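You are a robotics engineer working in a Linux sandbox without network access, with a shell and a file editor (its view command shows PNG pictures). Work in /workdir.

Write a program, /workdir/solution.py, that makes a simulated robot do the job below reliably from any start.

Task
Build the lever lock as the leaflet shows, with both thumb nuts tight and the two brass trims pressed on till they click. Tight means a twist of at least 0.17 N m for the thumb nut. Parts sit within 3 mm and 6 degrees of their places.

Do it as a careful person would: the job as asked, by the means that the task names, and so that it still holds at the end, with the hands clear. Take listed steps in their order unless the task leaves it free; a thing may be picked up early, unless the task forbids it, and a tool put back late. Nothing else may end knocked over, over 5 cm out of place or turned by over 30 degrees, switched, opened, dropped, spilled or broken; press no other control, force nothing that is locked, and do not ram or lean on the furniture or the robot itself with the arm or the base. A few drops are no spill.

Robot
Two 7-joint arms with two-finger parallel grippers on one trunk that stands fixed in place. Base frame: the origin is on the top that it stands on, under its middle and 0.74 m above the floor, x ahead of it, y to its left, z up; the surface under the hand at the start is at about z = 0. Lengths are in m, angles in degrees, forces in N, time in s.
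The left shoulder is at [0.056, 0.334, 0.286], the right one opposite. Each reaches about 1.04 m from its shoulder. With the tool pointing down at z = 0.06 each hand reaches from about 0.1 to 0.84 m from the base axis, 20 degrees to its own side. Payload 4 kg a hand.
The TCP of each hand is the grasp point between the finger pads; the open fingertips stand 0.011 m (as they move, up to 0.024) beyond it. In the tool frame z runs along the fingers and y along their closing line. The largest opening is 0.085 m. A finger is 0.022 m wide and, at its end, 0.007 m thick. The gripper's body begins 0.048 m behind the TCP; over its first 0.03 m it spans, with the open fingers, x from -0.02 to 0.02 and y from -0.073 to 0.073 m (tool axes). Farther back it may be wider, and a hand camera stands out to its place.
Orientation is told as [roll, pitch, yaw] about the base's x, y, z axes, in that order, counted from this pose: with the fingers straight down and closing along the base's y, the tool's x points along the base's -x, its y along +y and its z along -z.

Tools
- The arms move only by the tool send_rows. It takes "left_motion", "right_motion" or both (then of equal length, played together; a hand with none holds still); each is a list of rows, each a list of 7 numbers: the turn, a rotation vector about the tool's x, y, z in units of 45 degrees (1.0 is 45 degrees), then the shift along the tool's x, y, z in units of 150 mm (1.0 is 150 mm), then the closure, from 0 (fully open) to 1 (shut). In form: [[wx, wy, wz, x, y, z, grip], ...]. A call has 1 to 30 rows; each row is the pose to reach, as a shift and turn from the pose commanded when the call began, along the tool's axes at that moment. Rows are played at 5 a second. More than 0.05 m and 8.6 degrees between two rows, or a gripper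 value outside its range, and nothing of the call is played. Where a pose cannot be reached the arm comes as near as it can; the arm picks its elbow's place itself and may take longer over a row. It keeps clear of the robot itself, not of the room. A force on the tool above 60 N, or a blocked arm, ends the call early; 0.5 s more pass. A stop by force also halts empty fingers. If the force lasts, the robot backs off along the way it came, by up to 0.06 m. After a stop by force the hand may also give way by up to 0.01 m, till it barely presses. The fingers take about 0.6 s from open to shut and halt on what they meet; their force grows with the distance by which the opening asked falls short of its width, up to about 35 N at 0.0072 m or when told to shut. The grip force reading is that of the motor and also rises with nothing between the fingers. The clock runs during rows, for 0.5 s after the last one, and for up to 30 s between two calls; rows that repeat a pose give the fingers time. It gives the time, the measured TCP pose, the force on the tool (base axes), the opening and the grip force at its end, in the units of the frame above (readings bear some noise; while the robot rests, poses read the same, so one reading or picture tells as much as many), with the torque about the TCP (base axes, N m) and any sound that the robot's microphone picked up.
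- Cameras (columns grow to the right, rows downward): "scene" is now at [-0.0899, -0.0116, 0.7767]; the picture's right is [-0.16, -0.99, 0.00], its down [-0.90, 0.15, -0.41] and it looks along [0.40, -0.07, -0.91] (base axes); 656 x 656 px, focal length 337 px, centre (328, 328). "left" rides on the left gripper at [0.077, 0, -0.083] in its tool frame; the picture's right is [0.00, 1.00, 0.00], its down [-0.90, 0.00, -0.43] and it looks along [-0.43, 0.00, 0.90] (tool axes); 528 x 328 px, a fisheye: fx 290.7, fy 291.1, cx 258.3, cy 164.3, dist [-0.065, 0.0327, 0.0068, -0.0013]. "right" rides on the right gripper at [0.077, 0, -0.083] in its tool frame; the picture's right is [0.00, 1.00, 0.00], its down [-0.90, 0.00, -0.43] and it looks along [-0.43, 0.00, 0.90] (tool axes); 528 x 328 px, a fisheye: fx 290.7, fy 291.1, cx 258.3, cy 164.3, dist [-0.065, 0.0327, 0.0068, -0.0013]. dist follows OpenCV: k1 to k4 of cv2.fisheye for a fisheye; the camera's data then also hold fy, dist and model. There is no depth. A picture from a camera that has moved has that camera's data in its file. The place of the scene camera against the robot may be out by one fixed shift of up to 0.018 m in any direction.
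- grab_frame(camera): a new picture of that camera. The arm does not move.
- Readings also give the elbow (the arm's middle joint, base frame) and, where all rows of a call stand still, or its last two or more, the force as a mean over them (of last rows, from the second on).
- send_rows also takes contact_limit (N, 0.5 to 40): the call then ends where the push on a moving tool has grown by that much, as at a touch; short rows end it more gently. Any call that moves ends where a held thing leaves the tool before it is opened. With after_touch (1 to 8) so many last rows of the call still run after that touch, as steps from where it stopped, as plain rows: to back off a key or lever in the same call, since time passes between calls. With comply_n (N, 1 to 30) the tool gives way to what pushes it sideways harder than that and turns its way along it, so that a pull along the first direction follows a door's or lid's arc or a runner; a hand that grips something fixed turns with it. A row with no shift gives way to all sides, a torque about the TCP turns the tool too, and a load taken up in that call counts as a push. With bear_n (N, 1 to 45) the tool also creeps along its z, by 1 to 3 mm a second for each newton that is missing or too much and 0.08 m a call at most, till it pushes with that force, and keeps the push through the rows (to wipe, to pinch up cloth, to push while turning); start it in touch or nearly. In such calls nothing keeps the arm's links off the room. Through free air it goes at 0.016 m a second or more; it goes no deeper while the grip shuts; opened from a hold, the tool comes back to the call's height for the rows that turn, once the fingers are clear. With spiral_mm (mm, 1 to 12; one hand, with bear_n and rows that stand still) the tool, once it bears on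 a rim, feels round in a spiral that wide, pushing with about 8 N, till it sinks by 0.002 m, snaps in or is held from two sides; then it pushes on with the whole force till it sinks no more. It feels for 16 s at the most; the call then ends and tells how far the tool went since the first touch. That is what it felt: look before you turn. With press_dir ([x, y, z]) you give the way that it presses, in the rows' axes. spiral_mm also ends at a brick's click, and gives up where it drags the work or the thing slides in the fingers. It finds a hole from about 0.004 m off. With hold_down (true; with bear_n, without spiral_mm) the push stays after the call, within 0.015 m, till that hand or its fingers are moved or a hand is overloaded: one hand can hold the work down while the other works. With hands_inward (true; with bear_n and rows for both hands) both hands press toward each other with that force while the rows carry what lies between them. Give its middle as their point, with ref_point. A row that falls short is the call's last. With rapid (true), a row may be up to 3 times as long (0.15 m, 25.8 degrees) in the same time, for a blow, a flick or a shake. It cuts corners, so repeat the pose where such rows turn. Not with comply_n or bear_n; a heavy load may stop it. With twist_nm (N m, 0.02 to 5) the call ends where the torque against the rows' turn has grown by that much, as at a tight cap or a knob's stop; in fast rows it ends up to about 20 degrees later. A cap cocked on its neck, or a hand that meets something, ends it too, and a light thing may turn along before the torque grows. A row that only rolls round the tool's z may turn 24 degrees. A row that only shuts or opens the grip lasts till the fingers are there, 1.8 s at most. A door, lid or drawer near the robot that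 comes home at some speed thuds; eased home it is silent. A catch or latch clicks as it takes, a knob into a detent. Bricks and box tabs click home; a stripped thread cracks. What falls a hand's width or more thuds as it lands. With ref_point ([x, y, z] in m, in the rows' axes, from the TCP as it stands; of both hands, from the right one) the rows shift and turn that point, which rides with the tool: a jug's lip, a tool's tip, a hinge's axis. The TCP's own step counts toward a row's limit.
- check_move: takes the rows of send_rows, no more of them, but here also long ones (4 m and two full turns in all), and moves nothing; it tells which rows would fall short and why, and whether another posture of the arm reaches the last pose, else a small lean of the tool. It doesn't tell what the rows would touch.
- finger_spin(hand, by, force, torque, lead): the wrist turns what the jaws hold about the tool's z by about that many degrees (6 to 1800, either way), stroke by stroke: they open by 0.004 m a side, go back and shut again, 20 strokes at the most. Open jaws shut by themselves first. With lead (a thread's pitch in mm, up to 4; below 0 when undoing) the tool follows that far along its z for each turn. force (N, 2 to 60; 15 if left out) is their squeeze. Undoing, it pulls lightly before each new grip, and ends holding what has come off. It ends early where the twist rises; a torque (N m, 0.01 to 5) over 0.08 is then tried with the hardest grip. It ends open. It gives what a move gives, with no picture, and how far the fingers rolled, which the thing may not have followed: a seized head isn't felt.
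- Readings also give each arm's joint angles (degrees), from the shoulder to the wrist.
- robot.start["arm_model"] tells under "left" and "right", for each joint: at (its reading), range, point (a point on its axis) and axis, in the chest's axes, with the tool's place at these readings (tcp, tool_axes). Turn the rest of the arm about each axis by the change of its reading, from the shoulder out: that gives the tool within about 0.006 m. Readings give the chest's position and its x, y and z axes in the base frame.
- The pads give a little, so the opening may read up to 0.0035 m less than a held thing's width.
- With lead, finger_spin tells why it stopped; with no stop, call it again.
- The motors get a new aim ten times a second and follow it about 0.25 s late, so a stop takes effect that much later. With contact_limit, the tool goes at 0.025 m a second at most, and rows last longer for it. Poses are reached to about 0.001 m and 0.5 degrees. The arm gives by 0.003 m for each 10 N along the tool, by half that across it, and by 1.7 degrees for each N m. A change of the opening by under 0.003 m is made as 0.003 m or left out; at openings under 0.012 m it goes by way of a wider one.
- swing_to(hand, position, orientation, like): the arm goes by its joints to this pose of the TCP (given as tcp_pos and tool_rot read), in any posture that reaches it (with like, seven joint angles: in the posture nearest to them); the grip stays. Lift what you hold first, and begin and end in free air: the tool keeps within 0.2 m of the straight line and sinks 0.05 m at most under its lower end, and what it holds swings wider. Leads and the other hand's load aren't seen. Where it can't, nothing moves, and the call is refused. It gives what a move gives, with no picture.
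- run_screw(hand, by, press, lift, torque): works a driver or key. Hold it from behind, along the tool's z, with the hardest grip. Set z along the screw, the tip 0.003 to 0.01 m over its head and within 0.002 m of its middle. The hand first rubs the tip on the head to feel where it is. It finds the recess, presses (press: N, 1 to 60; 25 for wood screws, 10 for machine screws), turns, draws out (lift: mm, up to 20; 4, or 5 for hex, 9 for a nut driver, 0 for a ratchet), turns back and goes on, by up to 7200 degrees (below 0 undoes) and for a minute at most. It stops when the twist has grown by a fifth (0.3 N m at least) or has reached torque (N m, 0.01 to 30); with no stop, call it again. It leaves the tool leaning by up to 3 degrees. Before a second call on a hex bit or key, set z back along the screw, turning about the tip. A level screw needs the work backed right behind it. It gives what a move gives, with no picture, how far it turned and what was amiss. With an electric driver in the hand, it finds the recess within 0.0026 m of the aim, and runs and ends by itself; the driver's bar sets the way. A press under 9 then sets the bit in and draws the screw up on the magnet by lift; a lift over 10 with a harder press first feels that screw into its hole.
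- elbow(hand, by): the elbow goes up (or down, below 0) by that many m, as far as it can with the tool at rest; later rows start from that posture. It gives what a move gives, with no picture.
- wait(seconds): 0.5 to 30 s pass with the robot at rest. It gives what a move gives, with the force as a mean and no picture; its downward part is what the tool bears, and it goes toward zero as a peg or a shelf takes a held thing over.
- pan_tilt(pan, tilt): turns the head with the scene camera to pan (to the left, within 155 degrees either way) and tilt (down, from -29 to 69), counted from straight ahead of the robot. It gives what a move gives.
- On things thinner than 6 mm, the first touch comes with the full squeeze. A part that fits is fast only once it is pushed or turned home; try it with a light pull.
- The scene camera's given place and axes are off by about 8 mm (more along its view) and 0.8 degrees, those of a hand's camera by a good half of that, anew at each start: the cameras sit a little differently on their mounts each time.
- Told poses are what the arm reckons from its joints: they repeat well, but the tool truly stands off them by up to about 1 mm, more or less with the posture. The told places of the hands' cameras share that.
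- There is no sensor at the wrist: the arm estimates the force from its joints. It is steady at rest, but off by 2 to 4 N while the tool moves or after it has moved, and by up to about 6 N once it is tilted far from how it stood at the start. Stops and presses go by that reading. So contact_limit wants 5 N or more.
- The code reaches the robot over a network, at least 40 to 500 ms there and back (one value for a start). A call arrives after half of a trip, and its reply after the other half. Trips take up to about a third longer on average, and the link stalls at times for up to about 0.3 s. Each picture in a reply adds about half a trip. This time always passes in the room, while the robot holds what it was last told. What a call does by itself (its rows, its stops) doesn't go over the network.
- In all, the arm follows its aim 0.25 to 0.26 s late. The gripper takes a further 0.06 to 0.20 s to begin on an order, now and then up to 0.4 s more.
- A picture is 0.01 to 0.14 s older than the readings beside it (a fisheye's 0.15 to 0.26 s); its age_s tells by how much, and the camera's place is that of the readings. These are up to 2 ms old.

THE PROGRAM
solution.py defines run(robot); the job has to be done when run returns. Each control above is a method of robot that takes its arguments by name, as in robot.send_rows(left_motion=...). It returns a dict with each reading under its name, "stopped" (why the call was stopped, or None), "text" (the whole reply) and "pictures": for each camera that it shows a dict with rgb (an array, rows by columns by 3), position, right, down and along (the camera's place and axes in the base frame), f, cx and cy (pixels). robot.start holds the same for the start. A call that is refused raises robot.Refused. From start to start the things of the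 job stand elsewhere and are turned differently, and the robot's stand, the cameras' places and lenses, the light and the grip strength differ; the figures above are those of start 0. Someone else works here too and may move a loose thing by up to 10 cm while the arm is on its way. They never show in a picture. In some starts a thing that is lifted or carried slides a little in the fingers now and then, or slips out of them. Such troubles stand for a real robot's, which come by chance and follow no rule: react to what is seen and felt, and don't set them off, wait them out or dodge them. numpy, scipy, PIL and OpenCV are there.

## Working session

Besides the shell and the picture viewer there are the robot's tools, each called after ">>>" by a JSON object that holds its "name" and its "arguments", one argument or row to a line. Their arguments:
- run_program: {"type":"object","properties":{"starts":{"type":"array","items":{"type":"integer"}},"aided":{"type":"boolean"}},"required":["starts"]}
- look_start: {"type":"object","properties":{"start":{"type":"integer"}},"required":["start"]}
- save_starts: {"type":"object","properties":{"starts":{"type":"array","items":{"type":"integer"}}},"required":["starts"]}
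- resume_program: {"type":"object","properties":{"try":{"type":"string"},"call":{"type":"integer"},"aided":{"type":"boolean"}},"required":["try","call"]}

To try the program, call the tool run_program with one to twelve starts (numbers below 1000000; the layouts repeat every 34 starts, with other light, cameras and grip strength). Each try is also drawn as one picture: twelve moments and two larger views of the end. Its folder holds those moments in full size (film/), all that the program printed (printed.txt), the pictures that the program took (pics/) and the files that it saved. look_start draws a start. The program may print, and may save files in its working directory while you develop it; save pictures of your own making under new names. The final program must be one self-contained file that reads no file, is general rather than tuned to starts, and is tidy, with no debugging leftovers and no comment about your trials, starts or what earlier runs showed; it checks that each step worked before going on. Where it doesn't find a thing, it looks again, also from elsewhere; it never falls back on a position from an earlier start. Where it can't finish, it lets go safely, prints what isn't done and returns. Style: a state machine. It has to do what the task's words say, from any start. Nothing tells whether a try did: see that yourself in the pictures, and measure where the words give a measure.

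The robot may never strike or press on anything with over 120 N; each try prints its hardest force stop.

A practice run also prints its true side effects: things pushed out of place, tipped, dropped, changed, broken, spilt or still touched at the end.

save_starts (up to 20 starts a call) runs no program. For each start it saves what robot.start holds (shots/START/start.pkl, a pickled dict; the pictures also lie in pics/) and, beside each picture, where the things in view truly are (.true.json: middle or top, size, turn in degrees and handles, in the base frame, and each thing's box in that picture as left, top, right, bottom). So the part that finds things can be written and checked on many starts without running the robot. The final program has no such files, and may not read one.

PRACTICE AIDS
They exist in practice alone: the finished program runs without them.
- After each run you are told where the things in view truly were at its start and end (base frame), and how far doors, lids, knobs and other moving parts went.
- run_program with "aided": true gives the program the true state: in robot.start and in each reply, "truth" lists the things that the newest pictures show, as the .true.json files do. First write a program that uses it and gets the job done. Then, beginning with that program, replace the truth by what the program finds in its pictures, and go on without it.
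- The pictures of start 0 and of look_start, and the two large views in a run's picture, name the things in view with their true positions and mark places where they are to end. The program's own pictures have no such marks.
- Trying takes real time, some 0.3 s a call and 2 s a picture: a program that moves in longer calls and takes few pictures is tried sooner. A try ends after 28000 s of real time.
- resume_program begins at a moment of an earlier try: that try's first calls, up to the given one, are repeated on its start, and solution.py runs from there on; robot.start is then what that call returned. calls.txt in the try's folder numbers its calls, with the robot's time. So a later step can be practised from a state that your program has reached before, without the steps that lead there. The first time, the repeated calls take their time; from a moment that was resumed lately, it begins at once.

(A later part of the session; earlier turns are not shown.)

```bash
cd /workdir && cat src/30_pictures.py
```

```text
# ----------------------------------------------------------------------------------------------
# Pictures, and fitting shapes to their edges
# ----------------------------------------------------------------------------------------------

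GAMMA = 2.2

# For each colour: the hue's middle and half-width, where saturation and brightness fade in and out,
# and the contrast with its surroundings that a thing of this colour shows.
COLOURS = {
    "brass": (57, 23, (0.04, 0.09, 2, 3), (25, 50, 300, 301), 0.22),
    "orange": (11, 11, (0.25, 0.38, 2, 3), (70, 110, 300, 301), 0.3),
    "red": (1, 12, (0.5, 0.65, 2, 3), (50, 80, 300, 301), 0.1),
    "blue": (212, 14, (0.55, 0.72, 2, 3), (70, 100, 300, 301), 0.1),
    "yellow": (47, 11, (0.45, 0.65, 2, 3), (70, 110, 300, 301), 0.1),
    "green": (145, 22, (0.4, 0.6, 2, 3), (45, 70, 300, 301), 0.1),
    "purple": (280, 25, (0.3, 0.5, 2, 3), (45, 70, 300, 301), 0.1),
    "white": (0, 360, (-1, 0, 0.2, 0.33), (70, 110, 300, 301), 0.25),
    "steel": (0, 360, (-1, 0, 0.2, 0.36), (40, 70, 300, 301), 0.25),
    "black": (0, 360, (-1, 0, 2, 3), (-1, 0, 70, 110), 0.3),
    "coil": (0, 360, (-1, 0, 0.25, 0.42), (40, 70, 300, 301), 0.18),
}


class Picture:
    """One frame with its camera; `pose` is the camera's place as far as it is known."""

    def __init__(self, data, camera, tool=None, opening=WIDE):
        self.camera, self.tool, self.opening = camera, tool, opening
        self.fingers = [] if tool is None else [(FINGER, pose) for pose in finger_poses(tool, opening)]
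        self.rgb = np.asarray(data["rgb"])
        self.image = self.rgb.astype(np.float32)
        self.focal = np.array([data["f"], data.get("fy", data["f"])], float)
        self.centre = np.array([data["cx"], data["cy"]], float)
        self.fisheye = np.array(data["dist"], float) if data.get("model") == "fisheye" else None
        axes = np.array([data["right"], data["down"], data["along"]], float).T
        self.told = shift(*np.array(data["position"], float) * 1000)
        self.told[:3, :3] = Rotation.from_matrix(axes).as_matrix()
        self.pose = self.told.copy()
        self.balls, self.tints = NO_LOAD, {}

    @property
    def eye(self):
        return self.pose[:3, 3]

    @property
    def grain(self):
        """How many mm of the bench under the camera a pixel spans."""
        return self.eye[2] / self.focal[0]

    def _bend(self, angle):
        k, square = self.fisheye, angle * angle
        return 1 + square * (k[0] + square * (k[1] + square * (k[2] + square * k[3])))

    def pixels(self, local):
        """Pixels of points given in the camera's axes."""
        if self.fisheye is None:
            return local[..., :2] / np.maximum(local[..., 2:], 1e-3) * self.focal + self.centre
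        off = length(local[..., :2]) + 1e-9
        angle = np.minimum(np.arctan2(off, local[..., 2]), 1.5)
        return local[..., :2] * (angle * self._bend(angle) / off)[..., None] * self.focal + self.centre

    def project(self, points):
        return self.pixels(apply(inverse(self.pose), points))

    def inside(self, pixels, border=2):
        size = np.array(self.rgb.shape[1::-1])
        return np.all((pixels >= border) & (pixels <= size - 1 - border), -1)

    def sample(self, pixels):
        flat = pixels.reshape(-1, pixels.shape[-2], 2).astype(np.float32)
        colours = cv2.remap(self.image, flat, None, cv2.INTER_LINEAR, borderMode=cv2.BORDER_REPLICATE)
        return colours.reshape(*pixels.shape[:-1], 3)

    def visible(self, shape, pose, others=()):
        """Indices of the shape's edge points in plain sight, and which of them are outlines."""
        index, outline = shape.visible(apply(inverse(pose), self.eye))
        shown = self.shows(apply(pose, shape.points[index]), others)
        return index[shown], outline[shown]

    def shows(self, points, others=()):
        """Which points are in the picture and hidden neither by the fingers nor by the other shapes."""
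        shown = self.inside(self.project(points), 3)
        shown[shown] = ~hidden_by((*self.fingers, *others), points[shown], self.eye)
        return shown

    def normals(self, points, tangents):
        pixels = self.project(points)
        along = unit(self.project(points + 0.1 * tangents) - pixels)
        return pixels, np.c_[along[:, 1], -along[:, 0]]

    def edges_near(self, pixels, normals, reach):
        """For each pixel, the signed distance to the likeliest edge across it, and its strength."""
        half = int(2 * (2 * reach + 1.5))
        steps = np.arange(-half, half + 1) / 2
        line = pixels[:, None] + normals[:, None] * steps[:, None]
        side = np.c_[-normals[:, 1], normals[:, 0]][:, None]
        colours = (self.sample(line) + self.sample(line + side) + self.sample(line - side)) / 3
        light = 255 * (colours / 255) ** GAMMA
        slope = light[:, 2:] - light[:, :-2] + 0.5 * np.pad(light[:, 4:] - light[:, :-4], ((0, 0), (1, 1), (0, 0)))
        strength = length(slope) / 2
        before, here, after = strength[:, :-2], strength[:, 1:-1], strength[:, 2:]
        level = colours[:, 2:-2].max(2) + 10
        plain = here * np.sqrt(128 / (level + 20)) / (GAMMA * (level / 255) ** (GAMMA - 1))
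        steps = steps[2:-2]
        worth = np.where((here >= before) & (here > after), plain, 0) * np.exp(-0.5 * (steps / reach) ** 2)
        pick = np.arange(len(pixels)), worth.argmax(1)
        a, b, c = before[pick], here[pick], after[pick]
        offset = steps[pick[1]] + 0.25 * (a - c) / np.minimum(a - 2 * b + c, -1e-6)
        return offset, np.where(worth[pick] > 0, plain[pick], 0)

    def edge_field(self):
        """Each pixel's edge direction as a doubled angle, of length 0 (flat) to 1 (a clear edge)."""
        smooth = cv2.GaussianBlur(self.image, (0, 0), 0.6)
        gx, gy = (cv2.Sobel(smooth, cv2.CV_32F, *order, scale=0.125) for order in ((1, 0), (0, 1)))
        xx, yy, xy = (gx * gx).sum(2), (gy * gy).sum(2), (gx * gy).sum(2)
        faint = 0.3 * (smooth.max(2) + 30)
        return np.dstack([xx - yy, 2 * xy]) / (xx + yy + faint)[..., None]

    def tint(self, colour):
        """For each pixel, from 0 to 1, how well it fits a small thing of this colour."""
        if colour and colour not in self.tints:
            image = self._wires[0] if colour == "coil" else self._smooth
            hue, saturation, value = cv2.split(cv2.cvtColor(image, cv2.COLOR_RGB2HSV))
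            middle, width, vivid, bright, stands_out = COLOURS[colour]
            wood = hue[(hue > 15) & (hue < 38) & (saturation > 0.25)]
            if colour == "brass":
                middle += (np.median(wood) if len(wood) > 0.03 * hue.size else 25) - 29
            tint = np.clip(0.5 + (width - np.abs(wrap(hue - middle))) / 5, 0, 1)
            tint *= np.interp(saturation, vivid, (0, 1, 1, 0)) * np.interp(value, bright, (0, 1, 1, 0))
            contrast = np.interp((self._darkness if colour == "black" else self._contrast) / stands_out, (0.5, 1), (0, 1))
            if colour == "coil":
                contrast = np.maximum(self._wires[1], np.interp(self.grain, (0.7, 1), (0, 0.7)) * contrast)
            self.tints[colour] = (tint * contrast).astype(np.float32)
        return self.tints.get(colour)

    def _smooth(self):
        return cv2.GaussianBlur(self.image, (0, 0), 0.7)

    def _contrast(self):
        """How much each pixel differs from the most similar ground near it."""
        ground = np.log(cv2.medianBlur(self.rgb, 2 * min(int(38 / self.grain), 70) + 1) + np.float32(15))
        own, reach = np.log(self._smooth + 15), int(14 / self.grain)
        return np.min([length(own - np.roll(ground, step, (0, 1))) for step in itertools.product((-reach, reach), repeat=2)], 0)

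    def _darkness(self):
        """How much darker each pixel is than the darker ground near it."""
        light = self._smooth.mean(2) + 15
        ground = percentile_filter(light[::8, ::8], 25, min(int(11 / self.grain), 20))
        return np.log(cv2.resize(ground, light.shape[::-1]) / light)

    def _wires(self):
        """The colour of fine bright lines, and from 0 to 1 how clearly they alternate with dark ones."""
        reach = int(2.2 / self.grain + 0.9)
        kernel = cv2.getStructuringElement(cv2.MORPH_ELLIPSE, (2 * reach + 1, 2 * reach + 1))
        bright, dark = (cv2.morphologyEx(self.image, way, kernel) for way in (cv2.MORPH_CLOSE, cv2.MORPH_OPEN))
        above, below = (cv2.GaussianBlur(a.mean(2), (0, 0), 0.6 * reach) for a in (bright - self.image, self.image - dark))
        return bright, np.interp(np.minimum(above, below) / (self.image.mean(2) + 60), (0.018, 0.035), (0, 1))

    def levelled(self):
        """The picture as a coarser camera at the same place would take it looking straight down."""
        grain, half = 2.5, 160
        level = Picture({"rgb": np.zeros((2 * half, 2 * half, 3), np.uint8), "f": self.eye[2] / grain, "cx": half, "cy": half,
                         "right": (1, 0, 0), "down": (0, -1, 0), "along": -UP, "position": self.eye / 1000}, self.camera)
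        pixels = self.project(level.on_plane(np.dstack(np.mgrid[:2 * half, :2 * half][::-1]).astype(float), 0))
        level.image = self.sample(pixels)
        level.edge_field *= self.inside(pixels, 4)[..., None]
        return level

    def silhouette(self, shape, pose, corner=(0, 0), size=None):
        """A mask of the shape, in the whole picture or in a window of it."""
        mask = np.zeros(self.rgb.shape[:2] if size is None else size[::-1], np.uint8)
        for rings, hole in shape.solids:
            rings = np.round((self.project(apply(pose @ inverse(shape.drawn), rings)) - corner) * 16).astype(np.int32)
            if hole:
                cv2.fillPoly(mask, [rings[-1]], 0, shift=4)
                continue
            ahead = np.roll(rings, -1, 1)
            for polygon in (*rings, *np.stack([rings[:-1], ahead[:-1], ahead[1:], rings[1:]], 2).reshape(-1, 4, 2)):
                cv2.fillPoly(mask, [polygon], 1, shift=4)
        return mask

    def on_plane(self, pixels, z):
        """Where the rays through these pixels meet the level plane at height z."""
        rays = np.concatenate([(pixels - self.centre) / self.focal, np.ones_like(pixels[..., :1])], -1)
        if self.fisheye is not None:
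            angle = bent = length(rays[..., :2]) + 1e-9
            for _ in range(6):
                angle = bent / self._bend(angle)
            rays[..., 2] = bent / np.tan(angle)
        rays = rays @ self.pose[:3, :3].T
        return self.eye + rays * ((z - self.eye[2]) / np.minimum(rays[..., 2], -1e-3))[..., None]


def edge_equations(picture, shape, pose, frame, index, reach):
    """Normal equations for the small motion, in `frame`, that lays the shape's edges on the picture's."""
    points = apply(pose, shape.points[index])
    pixels, normals = picture.normals(points, shape.tangents[index] @ pose[:3, :3].T)
    offset, strength = picture.edges_near(pixels, normals, reach)
    weight = np.clip(strength / 15, 0, 1) ** 2 / (1 + (offset / (0.4 * reach)) ** 2) ** 2
    pull = np.sum((picture.project(points + 0.01 * frame[:3, :3].T[:, None]) - pixels) * normals, 2).T / 0.01
    slopes = np.c_[pull, np.radians(np.cross(apply(inverse(frame), points), pull))]
    weight *= min(1.0, 150 / len(index)) / (0.5 * reach) ** 2
    return slopes.T @ (slopes * weight[:, None]), slopes.T @ (weight * offset)


def fit(pictures, shape, pose, spread, frame=None, others=(), reaches=(3, 2, 1.4, 1, 1)):
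    """Fits the pose to the pictures' edges; it may stray by about `spread` along and round the axes of `frame`."""
    frame = shift(*pose[:3, 3]) if frame is None else frame
    prior = np.diag(1 / np.maximum(spread, 1e-3) ** 2)
    held, total = inverse(frame) @ pose, np.zeros(6)
    for count, reach in enumerate(reaches):
        if count % 3 == 0:
            shown = [picture.visible(shape, pose, others)[0] for picture in pictures]
        matrix, pull = prior.copy(), -prior @ total
        for picture, index in zip(pictures, shown):
            if len(index) > 5:
                more, harder = edge_equations(picture, shape, pose, frame @ shift(*total[:3]), index, reach)
                matrix, pull = matrix + more, pull + harder
        total += np.linalg.solve(matrix, pull)
        pose = frame @ nudge(total) @ held
    return pose


def agreement(picture, shape, pose, others=()):
    """The share of the shape's visible edges that the picture bears out; 0 if too few are in sight."""
    index, outline = picture.visible(shape, pose, others)
    if len(index) < 12:
        return 0.0
    pixels, normals = picture.normals(apply(pose, shape.points[index]), shape.tangents[index] @ pose[:3, :3].T)
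    offset, strength = picture.edges_near(pixels, normals, 1.0)
    good = np.clip(strength / 12, 0, 1) * np.exp(-0.5 * (offset / 0.7) ** 2)
    return float(np.average(good, weights=np.where(outline, 1.0, 0.4)))


def doubled(normals):
    return np.c_[normals[:, 0] ** 2 - normals[:, 1] ** 2, 2 * normals[:, 0] * normals[:, 1]]


def match(picture, shape, poses, radius, tint=None):
    """Slides the shape in each pose over the picture, by up to `radius` mm; gives scores and poses, best first.

    `tint` tells for each pixel, from 0 to 1, how well it fits the shape's colour."""
    layers = picture.edge_field if tint is None else np.dstack([picture.edge_field, tint])
    found = []
    for pose in poses:
        eye = apply(inverse(pose), picture.eye)
        index, outline = shape.visible(eye)
        pixels, normals = picture.normals(apply(pose, shape.points[index]), shape.tangents[index] @ pose[:3, :3].T)
        middle = apply(pose, shape.points.mean(0))
        scale = picture.focal[0] / length(middle - picture.eye)
        slide, rim = int(radius * scale) + 1, max(2, int(2.5 * scale))
        corner = np.floor(pixels.min(0)).astype(int) - rim - 1
        size = np.ceil(pixels.max(0)).astype(int) - corner + rim + 2
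        if size.max() > 2 * layers.shape[1]:
            continue
        weights = np.where(outline, 1.0, 0.4)
        template = np.zeros((size[1], size[0], layers.shape[2]), np.float32)
        cells = np.round(pixels - corner).astype(int)
        np.add.at(template[..., :2], (cells[:, 1], cells[:, 0]), doubled(normals) * (weights / weights.sum())[:, None])
        if tint is not None:
            body = picture.silhouette(shape, pose, corner, size)
            around = cv2.dilate(body, np.ones((2 * rim + 1, 2 * rim + 1), np.uint8)) - body
            template[..., 2] = 0.7 * body / body.sum() - 0.5 * around / around.sum()
        origin = np.float32([[1, 0, slide - corner[0]], [0, 1, slide - corner[1]]])
        window = cv2.warpAffine(layers, origin, tuple(map(int, size + 2 * slide)), flags=cv2.INTER_NEAREST)
        _, score, _, best = cv2.minMaxLoc(cv2.matchTemplate(window, template, cv2.TM_CCORR))
        moved = picture.on_plane(picture.project(middle) + best - slide, middle[2])
        found.append((score, shift(*(moved - middle)) @ pose))
    return sorted(found, key=lambda item: -item[0])


def slides(picture, shape, pose, frame):
    """The likeliest poses of a held thing that may have slid along the pads and turned between them."""
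    index, outline = picture.visible(shape, pose)
    if len(index) < 12:
        return []
    index, outline = (column[::len(index) // 200 + 1] for column in (index, outline))
    steps = np.arange(-12, 13) * 0.75
    shifts = np.array(list(itertools.product(steps, [0], steps)))
    found = []
    for angle in range(-24, 25, 3):
        turned = frame @ turn(y=angle) @ inverse(frame) @ pose
        points = apply(turned, shape.points[index])
        _, normals = picture.normals(points, shape.tangents[index] @ turned[:3, :3].T)
        pixels = picture.project(points + (shifts @ frame[:3, :3].T)[:, None]).astype(np.float32)
        field = cv2.remap(picture.edge_field, pixels, None, cv2.INTER_LINEAR)
        scores = np.average(np.sum(field * doubled(normals), 2), 1, np.where(outline, 1.0, 0.4))
        found.append((scores.max(), shift(*frame[:3, :3] @ shifts[scores.argmax()]) @ turned))
    return [pose for _, pose in sorted(found, key=lambda item: -item[0])[:3]]


def measure_mount(frames, guess=None):
    """The hand camera's place in the tool's axes, from frames that show the wide open pads; and the fit's worth."""
    pictures = [Picture(frame, "hand") for frame in frames]
    camera = DOWN @ CAMERA_MOUNT
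    for picture in pictures:
        picture.pose = camera
    if guess is None:
        grid = itertools.product((-6, -2, 2, 6), (-6, -2, 2, 6), range(-15, 16, 2))
        starts = [tool for _, tool in match(pictures[0], PADS, [shift(*camera[:3, :3] @ p) @ DOWN for p in grid], 3)[:5]]
    else:
        starts = [camera @ inverse(guess)]
    fits = []
    for tool in starts:
        roots = [(PAD_ROOTS, tool)]
        tool = fit(pictures, PADS, tool, [5, 5, 5, 1, 1, 1], others=roots, reaches=(3, 2, 2, 1.4, 1, 1, 1, 1, 1))
        fits.append((np.mean([agreement(picture, PADS, tool, roots) for picture in pictures]), tool))
    worth, tool = max(fits, key=lambda item: item[0])
    return inverse(tool) @ camera, worth
```

```bash
cd /workdir && cat src/40_finding.py src/65_views.py
```

```text
# ----------------------------------------------------------------------------------------------
# Finding things in pictures
# ----------------------------------------------------------------------------------------------

def case_guesses(picture):
    """Poses at which the picture may show the case, the likeliest first."""
    tiles = np.array(list(itertools.product(range(-100, 900, 130), range(-900, 950, 130), [0])), float)
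    tiles = tiles[picture.inside(picture.project(tiles), 10)]
    found = [match(picture, CASE_OUTLINE, [planar(*tile, yaw) for yaw in range(0, 180, 6)], 75)[0] for tile in tiles]
    guesses = []
    for _, pose in sorted(found, key=lambda item: -item[0])[:5]:
        for flip in (0, 180):
            near = match(picture, CASE, [pose @ turn(z=flip + yaw) for yaw in (-3, 0, 3)], 12)[0][1]
            near = fit([picture], CASE, near, [10, 10, 3, 0, 0, 10])
            guesses.append((agreement(picture, CASE, near) + 0.15 * paper_behind(picture, near), near))
    return sorted(guesses, key=lambda item: -item[0])


def paper_behind(picture, case):
    """How bright the picture is where the leaflet stands behind a case in this pose, from 0 to 1."""
    x, z = np.meshgrid(np.linspace(-180, 180, 19), np.linspace(10, 150, 8))
    pixels = picture.project(apply(case, np.dstack([x, LEAFLET_FOOT + z * np.tan(LEAFLET_SLOPE), z])))
    return float(np.median(picture.sample(pixels).min(2))) / 255


def locate(picture, shape, poses, radius, tint=None, others=(), step=10.0, tries=3):
    """The likeliest few poses of a thing that lies within `radius` of one of these, which are `step` degrees apart."""
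    found = []
    for score, pose in match(picture, shape, poses, radius, tint)[:tries]:
        if score < 0.45 and len(poses) > 1 and tint is not None:
            break
        middle = apply(pose, shape.points.mean(0))
        about = [planar(*middle, yaw) @ shift(*-middle) @ pose for yaw in np.array([-0.4, -0.2, 0, 0.2, 0.4]) * step]
        pose = match(picture, shape, about, 6, tint)[0][1] if step else pose
        found.append(fit([picture], shape, pose, [2, 2, 0, 0, 0, 3], shift(*middle), others))
    return found


def large_things(picture, shape):
    """Poses at which a large flat thing may lie anywhere in the picture."""
    rough = match(picture.levelled, shape, [planar(*picture.eye[:2], 0, yaw) for yaw in range(0, 360, 5)], 330)
    return [locate(picture, shape, [pose @ turn(z=flip) for flip in (0, 180)], 20, step=8, tries=1)[0] for _, pose in rough[:2]]


def patches(picture, colour):
    """Points on the bench where the picture shows patches of this colour, the clearest first."""
    thinnest = np.ones([int({"coil": 3, "steel": 7}.get(colour, 4) / picture.grain) + 1] * 2)
    smooth = cv2.GaussianBlur(cv2.morphologyEx(picture.tint(colour), cv2.MORPH_OPEN, thinnest), (0, 0), 3 / picture.grain)
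    rows, columns = np.nonzero((smooth == cv2.dilate(smooth, np.ones((5, 5)))) & (smooth > 0.25))
    order = np.argsort(-smooth[rows, columns])
    points, kept = picture.on_plane(np.c_[columns, rows][order].astype(float), 12), np.zeros((0, 3))
    for point in points[length(points - picture.eye) < 480]:
        if np.all(length(kept - point) > 18):
            kept = np.r_[kept, [point]]
    return kept


def likeness(picture, kind, pose, others=()):
    """How well the picture bears out a part in this pose, by its edges and its colour: 0 to 1."""
    shown = picture.shows(apply(pose, kind.shape.points[::4]), others).mean()
    edges = agreement(picture, kind.shape, pose, others)
    if kind in BOARDS:
        top = np.dstack(np.meshgrid(*np.linspace(kind.shape.low, kind.shape.high, 12)[1:-1, :2].T, BOARD))
        red, _, blue = np.moveaxis(picture.sample(picture.project(apply(pose, top))), 2, 0)
        edges *= np.interp(np.mean(red > 1.25 * blue), (0.2, 0.5), (0.5, 1.05))
    if shown < 0.3 or kind.colour is None or kind is KEY:
        return (1.5 if kind is KEY else 1.3) * edges * min(1.0, 0.2 + shown)
    body, tint = picture.silhouette(kind.shape, pose), picture.tint(kind.colour)
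    rim = int(2 * picture.focal[0] / length(pose[:3, 3] - picture.eye)) + 1
    around = cv2.dilate(body, None, iterations=2 * rim) > cv2.dilate(body, None, iterations=rim // 2)
    colour = tint[body > 0].mean() - (0.5 if kind is FOLLOWER else 1) * tint[around].mean()
    return float(colour if kind is SPRING else (edges + colour) / 2) * min(1.0, 0.2 + shown)


def see_case(picture, guess, radius, others=(), shape=CASE):
    """The case's pose in the picture, sought within `radius` of the guess, and how well it fits."""
    if radius:
        yaws = np.arange(-(radius // 6), radius // 6 + 1) * 2
        guess = match(picture, CASE, [guess @ turn(z=yaw) for yaw in yaws], radius)[0][1]
    for spread in ([5, 5, 3, 0.5, 0.5, 3], [2, 2, 1, 0.3, 0.3, 1]):
        guess = fit([picture], shape, guess, spread, others=others)
    return guess, agreement(picture, shape, guess, others)


def see_held(picture, kind, held):
    """The pose, in the tool's axes, of a part that was last known to be held in the given one; and how well it fits."""
    grip, pose = picture.tool @ shift(z=tip_depth(picture.opening) - 5), picture.tool @ held
    guesses = [pose, *slides(picture, kind.shape, pose, grip)]
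    fits = [fit([picture], kind.shape, guess, [1, 0.4, 0.7, 0.5, 1, 2], grip) for guess in guesses]
    worths = [likeness(picture, kind, pose) + 0.08 * (rank == 0) for rank, pose in enumerate(fits)]
    note("held", np.array(worths))
    pose = fits[np.argmax(worths)]
    if kind is KNOB:
        pose = max((pose @ turn(z=yaw) for yaw in range(-45, 45, 3)), key=lambda pose: agreement(picture, KNOB_SPINDLE, pose, [(KNOB_HEAD, pose)]))
        pose = fit([picture], KNOB.shape, pose, [0.3, 0.3, 0.3, 0.2, 0.2, 3], pose)
    return inverse(picture.tool) @ pose, max(worths)


class Part:
    """A part as it was last seen, from where, and how sure that sighting is."""

    def __init__(self, kind, pose, worth=1.0, eye=None):
        self.kind, self.pose, self.worth = kind, pose, worth
        self.eye = self.middle + 200 * UP if eye is None else eye

    @property
    def distance(self):
        return length(self.eye - self.middle)

    def seated(self, height):
        """The pose on the same line of sight in which the part rests at this height."""
        ray = self.eye - self.middle
        return shift(*ray * (height - apply(self.pose, self.kind.shape.points)[:, 2].min()) / ray[2]) @ self.pose

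    @property
    def middle(self):
        return apply(self.pose, self.kind.middle)

    @property
    def points(self):
        return apply(self.pose, self.kind.shape.points[::3])

    def covers(self, picture, point):
        """Whether the picture shows this part where it would show the point."""
        return Delaunay(picture.project(self.points)).find_simplex(picture.project(point)) >= 0

    def overlaps(self, other):
        if length(self.middle - other.middle) > self.kind.radius + other.kind.radius:
            return False
        if (self.kind in BOARDS and other.kind.colour) or (other.kind in BOARDS and self.kind.colour):
            return False
        return any(np.mean(Delaunay(a.points[:, :2]).find_simplex(b.points[:, :2]) >= 0) > 0.2
                   for a, b in ((self, other), (other, self)))


class Bench:
    """What is known of the bench: the case with the parts fitted so far, the boards and the loose parts."""

    SURE, DOUBTFUL = 0.55, 0.3

    def __init__(self, case, room):
        self.case, self.room = case, room
        self.fitted, self.loose, self.refuted = [], [], []

    @property
    def wanted(self):
        return BOARDS + [kind for kind, _ in STEPS[len(self.fitted):]]

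    def of_kind(self, *kinds):
        return [part for part in self.loose if part.kind in kinds]

    def missing(self):
        """The kinds of which not all parts have been seen for sure."""
        sure = [part.kind for part in self.loose if part.worth > self.SURE]
        return [kind for kind in dict.fromkeys(self.wanted) if sure.count(kind) < self.wanted.count(kind)]

    def lock(self):
        """The case and the fitted parts, as shapes with their poses."""
        return [(CASE, self.case), *((kind.shape, self.case @ place) for kind, place in self.fitted)]

    def assembly(self):
        return Assembly([(CASE, np.eye(4)), *((kind.shape, place) for kind, place in self.fitted)])

    def spots(self):
        """A grid of points over the part of the bench where parts may lie."""
        spots = apply(self.case, grid(range(-480, 401, 30), range(-330, 391, 30), 8))
        return spots[(self.room.workplace(spots) > 10) & (self.room.robot(spots) > 10)]

    def things(self, without=None):
        """The lock and the loose parts, as shapes with their poses."""
        return self.lock() + [(part.kind.shape, part.pose) for part in self.loose if part is not without]

    def ours(self, points):
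        """Which points lie on this kit's share of the bench."""
        x, y, _ = np.moveaxis(apply(self.room.back, points), -1, 0)
        return (x > -500) & (x < 410) & (y > -365) & (self.room.workplace(points) > -5) & (self.room.robot(points) > 0)

    def in_case(self, points):
        return np.all(np.abs(apply(inverse(self.case), points)[..., :2]) < (85, 73), -1)

    def support(self, kind, eye, point):
        """The heights at which a part seen from the eye in line with the point may rest, the likeliest first."""
        for board in self.of_kind(*BOARDS):
            top, shape = 2 * BOARD if board.kind is LEVER_BOARD and kind in LEVERS else BOARD, board.kind.shape
            share = (top + kind.middle[2] - point[2]) / (eye[2] - point[2])
            local = apply(inverse(board.pose), point + (eye - point) * share)
            inside = min(*(local - shape.low)[:2], *(shape.high - local)[:2])
            if inside > -4:
                return [top] if inside > 4 else [top, 0]
        return [0]

    def share_shown(self, picture, part):
        points = part.points[::5]
        tall = [(other.kind.shape, other.pose) for other in self.of_kind(KNOB) if not other.overlaps(part)]
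        return np.mean(picture.shows(points, [(CASE, self.case), *tall]) & self.room.in_sight(picture.eye, points, picture.balls))

    def rate(self, picture, kind, pose):
        part = Part(kind, pose, 0.0, picture.eye)
        if self.ours(part.points).mean() > 0.6 and self.in_case(part.points).mean() < 0.3:
            clear = self.room.in_sight(picture.eye, part.points[::5], picture.balls).mean()
            part.worth = likeness(picture, kind, pose, [(CASE, self.case)]) * (1 + clear) / 2
        return part

    def track(self, picture, part):
        """The part as the picture shows it, if it has hardly moved."""
        kind = part.kind
        if kind is KEY and tilt_of(part.pose) < 20 and self.of_kind(KEY_BOARD):
            pose = self.of_kind(KEY_BOARD)[0].pose @ KEY_STAND
            return self.rate(picture, KEY, fit([picture], KEY.shape, pose, [0.5, 0.5, 0, 0, 0, 1]))
        pose = locate(picture, kind.shape, [part.pose], 6, picture.tint(kind.colour), [(CASE, self.case)], step=8 if kind.radius > 30 else 20)[0]
        return self.rate(picture, kind, pose)

    def recognise(self, picture, kind, point):
        """The part of this kind that best explains the patch at the point."""
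        found = [Part(kind, np.eye(4), 0.0)]
        for height, (rank, rest) in itertools.product(self.support(kind, picture.eye, point), enumerate(kind.rests)):
            turns = kind.turns if abs(rest[2, 2]) > 0.99 else 1
            yaws = np.arange(0, 360 / turns, 15 if kind.radius < 25 else 10) if turns < ROUND else [0]
            middle = picture.on_plane(picture.project(point), height + apply(rest, kind.middle)[2])
            poses = [planar(*middle[:2], height, yaw) @ rest for yaw in yaws]
            for pose in locate(picture, kind.shape, poses, kind.radius, picture.tint(kind.colour), [(CASE, self.case)],
                               step=12 * (turns < ROUND), tries=2):
                found.append(self.rate(picture, kind, pose))
                found[-1].worth -= 0.05 * (rank > 0)
        return max(found, key=lambda part: part.worth)

    def search(self, picture, kinds):
        """Adds the parts of these kinds that the picture shows in places not yet accounted for."""
        for kind in kinds:
            if kind.colour is None:
                self.add([self.rate(picture, kind, pose) for pose in large_things(picture, kind.shape)])
        if KEY in kinds and self.of_kind(KEY_BOARD):
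            self.add([self.track(picture, Part(KEY, KEY_STAND))])
        for colour in COLOURS:
            if any(kind.colour == colour and kind is not KEY for kind in kinds):
                alike = [kind for kind in dict.fromkeys(self.wanted) if kind.colour == colour and kind is not KEY]
                points = patches(picture, colour)
                points = points[self.ours(points) & ~self.in_case(points) & picture.shows(points, [(CASE, self.case)])]
                for point in points[self.room.in_sight(picture.eye, points, picture.balls)][:12]:
                    sure = [part for part in self.loose if part.worth > self.SURE and part.kind not in BOARDS]
                    if not any(part.covers(picture, point) for part in sure):
                        self.add([self.recognise(picture, kind, point) for kind in alike])

    def add(self, sightings):
        """Keeps the surest sightings that do not overlap, as many of each kind as are wanted."""
        sightings, self.loose = self.loose + sightings, []
        for part in sorted(sightings, key=lambda part: -part.worth):
            room = self.wanted.count(part.kind) > len(self.of_kind(part.kind))
            refuted = any(old.kind is part.kind and length(old.middle - part.middle) < 15 for old in self.refuted)
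            least = self.SURE if refuted else self.DOUBTFUL
            if room and part.worth > least and not any(part.overlaps(other) for other in self.loose):
                self.loose.append(part)

    def refute(self, part):
        """Forgets a part that is not where it was thought to be."""
        self.loose = [other for other in self.loose if other is not part]
        self.refuted.append(part)

    def observe(self, picture, settled=None):
        """Checks the known parts that the picture shows, but for the settled one, and looks for the missing ones."""
        for part in sorted(self.loose, key=lambda part: part.kind not in BOARDS):
            distance = length(part.middle - picture.eye)
            if part is not settled and distance < max(part.distance, 260) and self.share_shown(picture, part) > 0.85:
                now = self.track(picture, part)
                if now.worth > min(part.worth, self.SURE) and now.distance < part.distance + 40:
                    part.pose, part.worth, part.eye = now.pose, now.worth, now.eye
                elif now.worth < self.DOUBTFUL + 0.1:
                    part.worth = min(part.worth, self.DOUBTFUL + 0.01)
        sought = []
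        while kinds := [kind for kind in self.missing() if kind not in sought]:
            self.search(picture, kinds)
            sought += kinds
        for part in self.loose:
            heights = self.support(part.kind, part.eye, part.middle)
            if part.kind.colour and part is not settled and all(length(part.seated(z) - part.pose).max() > 1 for z in heights):
                part.pose = part.seated(heights[0])


# ----------------------------------------------------------------------------------------------
# Choosing views of the bench
# ----------------------------------------------------------------------------------------------

class Lookout:
    def __init__(self, cell):
        self.cell, self.clear, self.sight = cell, {}, None
        for arm in cell.arms:
            lens = arm.lens
            hidden = np.max([lens.silhouette(*finger) for finger in lens.fingers], 0)
            self.clear[arm] = cv2.erode(1 - hidden, np.ones((25, 25), np.uint8), borderValue=0).astype(bool)

    def framed(self, arm, tool, spots):
        """Which spots lie near enough, well inside the picture and beside the fingers."""
        local, clear = apply(inverse(tool @ arm.mount), spots), self.clear[arm]
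        pixels = np.clip(arm.lens.pixels(local).astype(int), 0, np.array(clear.shape[::-1]) - 1)
        return clear[pixels[:, 1], pixels[:, 0]] & (length(local) < self.sight)

    def shown(self, arm, tool, joints, spots):
        """Which of those are hidden neither by the robot nor by a leaflet."""
        shown = self.framed(arm, tool, spots)
        balls = np.r_[arm_balls(arm.limb, joints)[:12], self.cell.other(arm).balls]
        shown[shown] = self.cell.room.in_sight((tool @ arm.mount)[:3, 3], spots[shown], balls)
        return shown

    def views(self, spots, height, avoid=()):
        """Arms and tool poses that show the most spots for the least travel, best first."""
        cells = np.unique(np.round(spots[:, :2] / 90), axis=0) * 90
        options = []
        for arm, place, yaw, lean in itertools.product(self.cell.arms, cells, range(0, 360, 30), (-15, 10)):
            ahead = 77 - (height + 83) * np.tan(np.radians(15 + lean))
            tool = tool_at(apply(planar(*place, height, yaw), [ahead, 0, 0]), yaw, lean)
            joints = arm.limb.sketch(tool)
            eye = (tool @ arm.mount)[:3, 3]
            if 22 < joints[3] < 142 and all(length(eye - other) > 70 for other in avoid):
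                cost = 1 + np.abs(joints - arm.joints).max() / 120 + 0.2 * (lean > 0)
                options.append((-self.framed(arm, tool, spots).sum() / cost, len(options), cost, arm, tool))
        heapq.heapify(options)
        while options and options[0][0] < 0:
            _, index, cost, arm, tool = heapq.heappop(options)
            if cost is None:
                yield arm, tool
                continue
            path = self.cell.room.stance(arm.limb, [tool], roomy=True)
            if path:
                crowded = ball_gap(arm_balls(arm.limb, path[0]), self.cell.other(arm).balls) < 35
                count = (self.framed(arm, tool, spots) if crowded else self.shown(arm, tool, path[0], spots)).sum()
                heapq.heappush(options, (-count / (cost + crowded), index, None, arm, tool))

    def look(self, spots, height, avoid=(), sight=450):
        """Takes the best picture of the spots from within `sight` of them; gives it with the spots that it shows."""
        self.sight = sight
        for arm, tool in itertools.islice(self.views(spots, height, avoid), 12):
            try:
                self.cell.travel(arm, [tool], roomy=True)
            except NoWay:
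                continue
            arm.open()
            return arm.look(), self.shown(arm, arm.tool, arm.joints, spots)
        raise NoWay("no camera gets a view of that place")
```

```bash
cd /workdir && cat src/50_limb.py src/60_arm.py
```

```text
# ----------------------------------------------------------------------------------------------
# The arms' kinematics, and routes that keep clear of the workplace and the robot
# ----------------------------------------------------------------------------------------------

class Trouble(Exception):
    """A step did not go as planned."""


class NoWay(Trouble):
    """No safe motion was found; nothing has been touched."""


class Slipped(Trouble):
    """The part is no longer between the fingers."""


class Stuck(Exception):
    """The job cannot be finished."""


def tool_at(point, yaw, lean=0.0):
    """A tool pose that points down; a positive lean tips the wrist toward the hand's camera."""
    return planar(*point, yaw) @ turn(y=-lean) @ DOWN


def between(start, end, share):
    pose = start @ turn(*rotation_vector(inverse(start) @ end) * share)
    pose[:3, 3] = start[:3, 3] + (end[:3, 3] - start[:3, 3]) * share
    return pose


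def zyz(rotation, flipped):
    """Three angles about z, y and z again; `flipped` picks the set whose middle angle is negative."""
    r, sign = rotation, -1 if flipped else 1
    return np.degrees([np.arctan2(sign * r[1, 2], sign * r[0, 2]), sign * np.arccos(np.clip(r[2, 2], -1, 1)),
                       np.arctan2(sign * r[2, 1], -sign * r[2, 0])])


class Limb:
    """One arm's joints, from the model that the robot tells."""

    def __init__(self, model, chest):
        self.points, self.axes = (np.array(model["point"]) + chest) * 1000, unit(np.array(model["axis"]))
        self.at, self.limit = np.array(model["at"]), np.array(model["range"])[:, 1]
        self.tool = shift(*(np.array(model["tcp"]) + chest) * 1000)
        self.tool[:3, :3] = Rotation.from_matrix(np.array(model["tool_axes"]).T).as_matrix()
        sign = -np.sign(self.axes[0, 2])
        self.signs = np.array([-sign, 1, sign, 1, sign, 1, sign])
        self.shoulder = np.r_[self.points[0, :2], self.points[1, 2]]
        self.upper = abs((self.points[3] - self.points[1]) @ self.axes[2])
        self.fore = abs((self.points[5] - self.points[3]) @ self.axes[4])
        self.hand = abs((self.tool[:3, 3] - self.points[5]) @ self.axes[6])

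    def frames(self, joints):
        """Each joint's point and axis, and the tool's pose."""
        motion, points, axes = np.eye(4), [], []
        for point, axis, angle in zip(self.points, self.axes, joints - self.at):
            points.append(apply(motion, point))
            axes.append(motion[:3, :3] @ axis)
            step = turn(*axis * angle)
            step[:3, 3] = point - step[:3, :3] @ point
            motion = motion @ step
        return np.array(points), np.array(axes), motion @ self.tool

    def bearing(self, point):
        return float(np.degrees(np.arctan2(*(point[:2] - self.shoulder[:2])[::-1])))

    def bend(self, tool):
        """The elbow's angle for this tool pose; 0 or 180 where it is out of reach."""
        span = length(tool[:3, 3] - self.hand * tool[:3, 2] - self.shoulder)
        cosine = (span ** 2 - self.upper ** 2 - self.fore ** 2) / (2 * self.upper * self.fore)
        return float(np.degrees(np.arccos(np.clip(cosine, -1, 1))))

    def sketch(self, tool, swivel=0.0, flipped=False):
        """Rough joint angles for the pose, with the elbow swung aside by `swivel` from straight up."""
        bend = self.bend(tool)
        way = unit(tool[:3, 3] - self.hand * tool[:3, 2] - self.shoulder)
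        up = turn(*way * swivel)[:3, :3] @ unit(UP - way * way[2])
        rise = np.arctan2(self.fore * np.sin(np.radians(bend)), self.upper + self.fore * np.cos(np.radians(bend)))
        z, y = np.cos(rise) * way + np.sin(rise) * up, np.cross(up, way)
        upper = np.c_[np.cross(y, z), y, z]
        shoulder = min(zyz(upper, False), zyz(upper, True), key=lambda angles: abs(angles[2]))
        wrist = zyz((upper @ turn(y=bend)[:3, :3]).T @ (tool @ turn(z=180))[:3, :3], flipped)
        return np.r_[shoulder, bend, wrist] * self.signs

    def solve(self, joints, tool):
        """The joint angles next to the given ones that reach the pose."""
        for _ in range(3):
            points, axes, now = self.frames(joints)
            slopes = np.r_[np.radians(np.cross(axes, now[:3, 3] - points)).T, 5 * axes.T]
            error = np.r_[tool[:3, 3] - now[:3, 3], 5 * rotation_vector(tool @ inverse(now))]
            joints = joints + slopes.T @ np.linalg.solve(slopes @ slopes.T + 0.01 * np.eye(6), error)
        return joints

    def easy(self, joints):
        """Whether the posture keeps away from the joints' ends and from a straight elbow or wrist."""
        within = np.all(np.abs(joints) <= self.limit - (10, 5, 10, 2.5, 10, 5, 12))
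        return bool(within and joints[3] >= 22 and abs(joints[5]) >= 14)


# Balls (x, y, z, radius) round the hand, in the tool's axes; the last five stand for the wide open fingers.
HAND_BALLS = np.array([(0, 0, -260, 48), (0, 0, -210, 45), (0, 0, -160, 43), (0, 0, -115, 42),
                       (58, 22, -155, 30), (58, -22, -155, 30), (80, 0, -100, 22), (-42, 0, -102, 26),
                       (0, 50, -75, 26), (0, -50, -75, 26), (0, 48, -15, 30), (0, -48, -15, 30), (0, 0, 0, 26)])
TRAVEL_HEIGHT = 110
LEAFLET_FOOT, LEAFLET_SLOPE, LEAFLET_TOP, WALL = 242, np.radians(30), 262, 440


def hand_balls(tool, load=NO_LOAD):
    balls = np.r_[HAND_BALLS, load]
    return np.c_[apply(tool, balls[:, :3]), balls[:, 3]]


def arm_balls(limb, joints, load=NO_LOAD):
    """Balls round the upper arm (the first seven), the forearm (the next five), the hand and its load."""
    points, _, tool = limb.frames(joints)
    return np.r_[np.c_[np.linspace(points[1], points[3], 7), np.full(7, 58)],
                 np.c_[np.linspace(points[3], points[5], 6)[1:], np.full(5, 54)], hand_balls(tool, load)]


def ball_gap(first, second):
    return float((cdist(first[:, :3], second[:, :3]) - first[:, 3:] - second[:, 3]).min())


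def raised(tool, load=NO_LOAD, height=TRAVEL_HEIGHT + 4):
    """The pose straight above this one from which hand and load pass over all that lies on the bench."""
    balls = hand_balls(tool, load)
    return shift(z=max(0.0, height - (balls[:, 2] - balls[:, 3]).min())) @ tool


def corner(*gaps):
    """The distance from a corner, given the distances from its faces."""
    return length(np.maximum(np.stack(gaps, -1), 0)) + np.minimum(np.max(gaps, 0), 0)


class Room:
    """What stands round the case (wall, leaflets, the neighbours' kits) and the robot's fixed parts."""

    def __init__(self, case, limbs):
        self.back = inverse(case)
        self.posts = [((0, 0), 24, 900), ((0, 0), 49, 45), ((0, 0), 36, 100), *((limb.shoulder[:2], 50, 335) for limb in limbs)]

    def workplace(self, points):
        """Each point's distance from the workplace's fixed things."""
        x, y, z = np.moveaxis(apply(self.back, points), -1, 0)
        before = (LEAFLET_FOOT - y) * np.cos(LEAFLET_SLOPE) + z * np.sin(LEAFLET_SLOPE)
        beside = np.min([np.abs(x - 2) - 218, 425 - x, x + 620], 0)
        leaflets = corner(np.maximum(before, z - LEAFLET_TOP), beside)
        return np.min([WALL - y, leaflets, corner(410 - x, z - 50), corner(x + 560, z - 130)], 0)

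    def robot(self, points):
        """Each point's distance from the arms' feet and from the trunk with its plate and leaning mast."""
        x, y, z = np.moveaxis(points, -1, 0)
        plate = corner(np.abs(x + 19) - 92, np.abs(y) - 27, np.abs(z - 100) - 7)
        mast = corner(np.hypot(x + 0.28 * (z - 106), y) - 22, 100 - z)
        return np.min([plate, mast, *(corner(length(points[..., :2] - place) - radius, z - top)
                                      for place, radius, top in self.posts)], 0)

    def clearance(self, points):
        """The least distance of these points from the room and the robot's fixed parts as they rise."""
        points = points + np.array([0, 50, 100])[:, None, None] * UP
        return min(self.workplace(points).min(), self.robot(points).min() - 3)

    def in_sight(self, eye, points, balls):
        """Which points are hidden from the eye neither by the room nor by the robot."""
        rays = np.linspace(points, eye, 30)[1:-5]
        gaps = [self.robot(rays), self.workplace(rays), *(length(rays - ball[:3]) - ball[3] for ball in balls)]
        return np.min(gaps, (0, 1)) > 0

    def gap(self, balls):
        """An arm's least distance from the room, the robot's fixed parts and itself."""
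        centres, radii = balls[:, :3], balls[:, 3]
        return min((self.workplace(centres) - radii).min(), (self.robot(centres[3:]) - radii[3:]).min(),
                   ball_gap(balls[:5], balls[12:]))

    def stance(self, limb, tools, roomy=False):
        """Postures along the tool poses, taken one after the other; None if there are no easy, clear ones.

        If `roomy`, there must be space to spare, even for wide open fingers."""
        gap, balls = (20, slice(None)) if roomy else (4, slice(-5))
        for swivel, flipped in itertools.product((0, 12, -12, 25, -25, 40, -40), (False, True)):
            if not all(limb.easy(limb.sketch(tool, swivel, flipped)) for tool in (tools[-1], tools[0])):
                continue
            path = [limb.solve(limb.sketch(tools[0], swivel, flipped), tools[0])]
            for start, end in zip(tools, tools[1:]):
                path += [limb.solve(path[-1], between(start, end, 0.5))]
                path += [limb.solve(path[-1], end)]
            if all(limb.easy(joints) and self.gap(arm_balls(limb, joints)[balls]) >= gap for joints in path):
                return path
        return None

    def route(self, limb, start, goal, load=NO_LOAD, other=None):
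        """Postures to swing through from start to goal, and the balls swept; None if there is no way."""
        def gap(balls):
            return min(self.gap(balls), np.inf if other is None else ball_gap(balls, other) - 20,
                       (balls[:, 2] - balls[:, 3]).min() - TRAVEL_HEIGHT + 20)

        ends = [gap(arm_balls(limb, joints, load)) - 2 for joints in (start, goal)]
        for stops in sorted(self._detours(limb, start, goal), key=lambda way: np.abs(np.diff(way, axis=0)).max(1).sum()):
            legs = [np.linspace(a, b, int(np.abs(b - a).max() / 5) + 3) for a, b in zip(stops, stops[1:])]
            swept = []
            for joints in np.concatenate(legs):
                swept.append(arm_balls(limb, joints, load))
                nearness = [length(joints - end) / 3 for end in (start, goal)]
                if gap(swept[-1]) < min(15, *np.add(ends, nearness)):
                    break
            else:
                return [joints for a, b in zip(stops, stops[1:]) for joints in self._hops(limb, a, b)], np.concatenate(swept)
        return None

    @staticmethod
    def tucked(limb, joints, radius, height):
        """The posture with the hand upright at this radius and height, facing the way that these joints do."""
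        bearing = np.radians(limb.bearing(limb.frames(joints)[0][5]))
        point = [*limb.shoulder[:2] + radius * np.array([np.cos(bearing), np.sin(bearing)]), height]
        return np.r_[limb.sketch(tool_at(point, 0))[:6], joints[6]]

    def _detours(self, limb, start, goal):
        yield [start, goal]
        radii = [length(limb.frames(joints)[0][5, :2] - limb.shoulder[:2]) for joints in (start, goal)]
        for radius, height in itertools.product((None, 420, 300, 220, 170), (200, 340)):
            a, b = (self.tucked(limb, joints, radius or min(own, 620), height) for joints, own in zip((start, goal), radii))
            yield from ([start, (a + b) / 2, goal], [start, a, goal], [start, b, goal], [start, a, b, goal])

    def _hops(self, limb, start, goal):
        """Splits a swing until the tool keeps near the straight line and hardly tilts in each part."""
        middle = (start + goal) / 2
        a, b, c = (limb.frames(joints)[2][:3, 3] for joints in (start, middle, goal))
        if length(b - (a + c) / 2) < 120 and b[2] > min(a[2], c[2]) - 25:
            return [goal]
        return self._hops(limb, start, middle) + self._hops(limb, middle, goal)


# ----------------------------------------------------------------------------------------------
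# The robot's controls
# ----------------------------------------------------------------------------------------------

class Arm:
    def __init__(self, cell, side):
        self.cell, self.side = cell, side
        self.limb = Limb(cell.reading["arm_model"][side], np.array(cell.reading["chest position"]))
        self.aim, self.asked_opening = self.tool, WIDE
        self.mount, self.frames = CAMERA_MOUNT, []
        self.load, self.gripped = NO_LOAD, None
        self.lens = self.picture(cell.reading["pictures"][side])

    def read(self, name):
        return np.array(self.cell.reading[f"{self.side}_{name}"], float)

    @property
    def tool(self):
        pose = shift(*self.read("tcp_pos") * 1000)
        pose[:3, :3] = Rotation.from_euler("xyz", self.read("tool_rot"), degrees=True).as_matrix()
        return pose @ DOWN

    @property
    def opening(self):
        return float(self.read("width")) * 1000

    @property
    def joints(self):
        return self.read("joint angles")

    @property
    def twist(self):
        """The torque round the upright on the hand, in N m: the mean of its reading and of what the arm's give tells."""
        return (self.read("wrist_torque")[2] + yaw_of(self.tool @ inverse(self.aim)) / 1.7) / 2

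    @property
    def balls(self):
        return arm_balls(self.limb, self.joints, self.load)

    def play(self, poses, opening=None, **options):
        """Plays one row for each pose, with one opening or one for each; tells why the call was stopped, if it was."""
        openings = np.broadcast_to(self.asked_opening if opening is None else opening, len(poses))
        self.asked_opening = float(openings[-1])
        steps = [inverse(self.aim) @ pose for pose in poses]
        rows = np.c_[[rotation_vector(step) / 45 for step in steps], [step[:3, 3] / 150 for step in steps],
                     np.clip(1 - openings / WIDE, 0, 1)].tolist()
        reply = self.cell.call("send_rows", **{f"{self.side}_motion": rows}, **options)
        astray = length(self.tool[:3, 3] - poses[-1][:3, 3]) > 15
        if reply["stopped"] and "row's line" in reply["stopped"]:
            way = poses[-1][:3, 3] - self.aim[:3, 3]
            self.aim = between(self.aim, poses[-1], (self.tool[:3, 3] - self.aim[:3, 3]) @ way / (way @ way + 1e-9))
        else:
            self.aim = self.tool if reply["stopped"] or astray else poses[-1]
        self.check_grip(reply)
        return reply["stopped"]

    def check_grip(self, reply):
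        if self.gripped and ("left the tool" in (reply["stopped"] or "") or self.opening < self.gripped - 3.5):
            self.load, self.gripped = NO_LOAD, None
            raise Slipped(f"it slipped out of the {self.side} hand")

    def move(self, target, opening=None, step=45.0, rest=0, **options):
        """Goes straight to the target, `step` mm a row."""
        start, change = self.aim, inverse(self.aim) @ target
        count = int(max(length(change[:3, 3]) / step, length(rotation_vector(change)) / 8)) + 1
        poses = [between(start, target, (row + 1) / count) for row in range(count)] + [target] * rest
        for first in range(0, len(poses), 30):
            stopped = self.play(poses[first:first + 30], opening, **options)
            if stopped:
                return stopped
        return None

    def feel(self, target, step=1.2):
        """Goes gently toward the target, until something stops it twice."""
        for _ in range(2):
            if not self.move(target, step=step, contact_limit=6) or length(self.aim[:3, 3] - target[:3, 3]) < 1.5:
                return

    def open(self, opening=WIDE):
        self.load, self.gripped = NO_LOAD, None
        if opening != self.asked_opening:
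            self.play([self.aim] * 3, opening)

    def close_on(self, width):
        """Shuts the fingers; tells whether they met something of this width."""
        self.play([self.aim] * 3, 0)
        return self.holds(width)

    def holds(self, width):
        return abs(self.opening - width + 0.5) < 2.5

    def swing(self, joints, tool=None):
        tool = self.limb.frames(joints)[2] if tool is None else tool
        angles = Rotation.from_matrix((tool @ DOWN)[:3, :3]).as_euler("xyz", degrees=True)
        reply = self.cell.call("swing_to", hand=self.side, position=(tool[:3, 3] / 1000).tolist(),
                               orientation=angles.tolist(), like=joints.tolist())
        self.aim = self.tool if reply["stopped"] else tool
        self.check_grip(reply)
        if reply["stopped"]:
            raise Trouble(f"the {self.side} arm was stopped on its way: {reply['stopped']}")

    def rise(self):
        above = raised(self.aim, self.load)
        if above[2, 3] > self.aim[2, 3] + 3:
            self.move(above, step=25)

    def picture(self, frame):
        """The frame as a picture from this hand; the first ones with open fingers also place the camera."""
        if self.opening > WIDE - 0.6 and len(self.frames) < 8:
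            mount, worth = measure_mount([*self.frames, frame], self.mount if self.frames else None)
            if worth > 0.62:
                self.mount, self.frames = mount, [*self.frames, frame]
        picture = Picture(frame, self.side, self.tool, self.opening)
        picture.pose = self.tool @ self.mount
        return picture

    def look(self):
        time.sleep(0.3)
        picture = self.picture(self.cell.call("grab_frame", camera=self.side)["pictures"][self.side])
        picture.balls = np.r_[self.balls[:12], self.cell.other(self).balls]
        return picture


class Cell:
    """The robot with both arms, in its room."""

    def __init__(self, robot):
        self.robot, self.reading = robot, robot.start
        self.arms = [Arm(self, side) for side in ("left", "right")]
        self.room, self.sounds = None, []

    def call(self, name, **arguments):
        try:
            reply = getattr(self.robot, name)(**arguments)
        except self.robot.Refused as refusal:
            raise NoWay(f"{name} was refused: {refusal}") from None
        if "left_tcp_pos" in reply:
            self.reading = reply
        self.sounds += [line[6:].strip() for line in reply["text"].splitlines() if line.startswith("heard:")]
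        return reply

    def other(self, arm):
        return self.arms[arm is self.arms[0]]

    def travel(self, arm, tools, roomy=False):
        """Takes the hand to the first pose, in a posture from which it can go straight on to the others."""
        path = self.room.stance(arm.limb, tools, roomy)
        if path is None:
            raise NoWay(f"the {arm.side} hand does not reach there")
        arm.rise()
        route = self.room.route(arm.limb, arm.joints, path[0], arm.load)
        if route is None:
            raise NoWay(f"the {arm.side} hand finds no way there")
        stops, swept = route
        self.make_way(self.other(arm), np.concatenate([swept, *(arm_balls(arm.limb, joints) for joints in path)]))
        for joints in stops[:-1]:
            arm.swing(joints)
        arm.swing(stops[-1], tools[0])

    def make_way(self, arm, swept):
        """Parks the arm clear of the swept balls, if it is among them."""
        enough = min(35, ball_gap(arm.balls[:1], swept) - 8)
        if ball_gap(arm.balls, swept) > enough:
            return
        arm.rise()
        spots = []
        for bearing, radius, height in itertools.product(range(-160, 161, 16), (200, 300, 420), (340, 460)):
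            joints = self.room.tucked(arm.limb, np.r_[bearing, 20, 0, 90, 0, 70, arm.joints[6]], radius, height)
            balls = arm_balls(arm.limb, joints, arm.load)
            gap = ball_gap(balls, swept)
            if gap > enough and self.room.gap(balls) > 20:
                spots.append((np.abs(joints - arm.joints).max() - 0.4 * min(gap, 250), joints))
        for _, joints in sorted(spots, key=lambda spot: spot[0])[:20]:
            route = self.room.route(arm.limb, arm.joints, joints, arm.load, self.other(arm).balls)
            if route:
                for stop in route[0]:
                    arm.swing(stop)
                return
        raise NoWay(f"the {arm.side} arm cannot make way")
```

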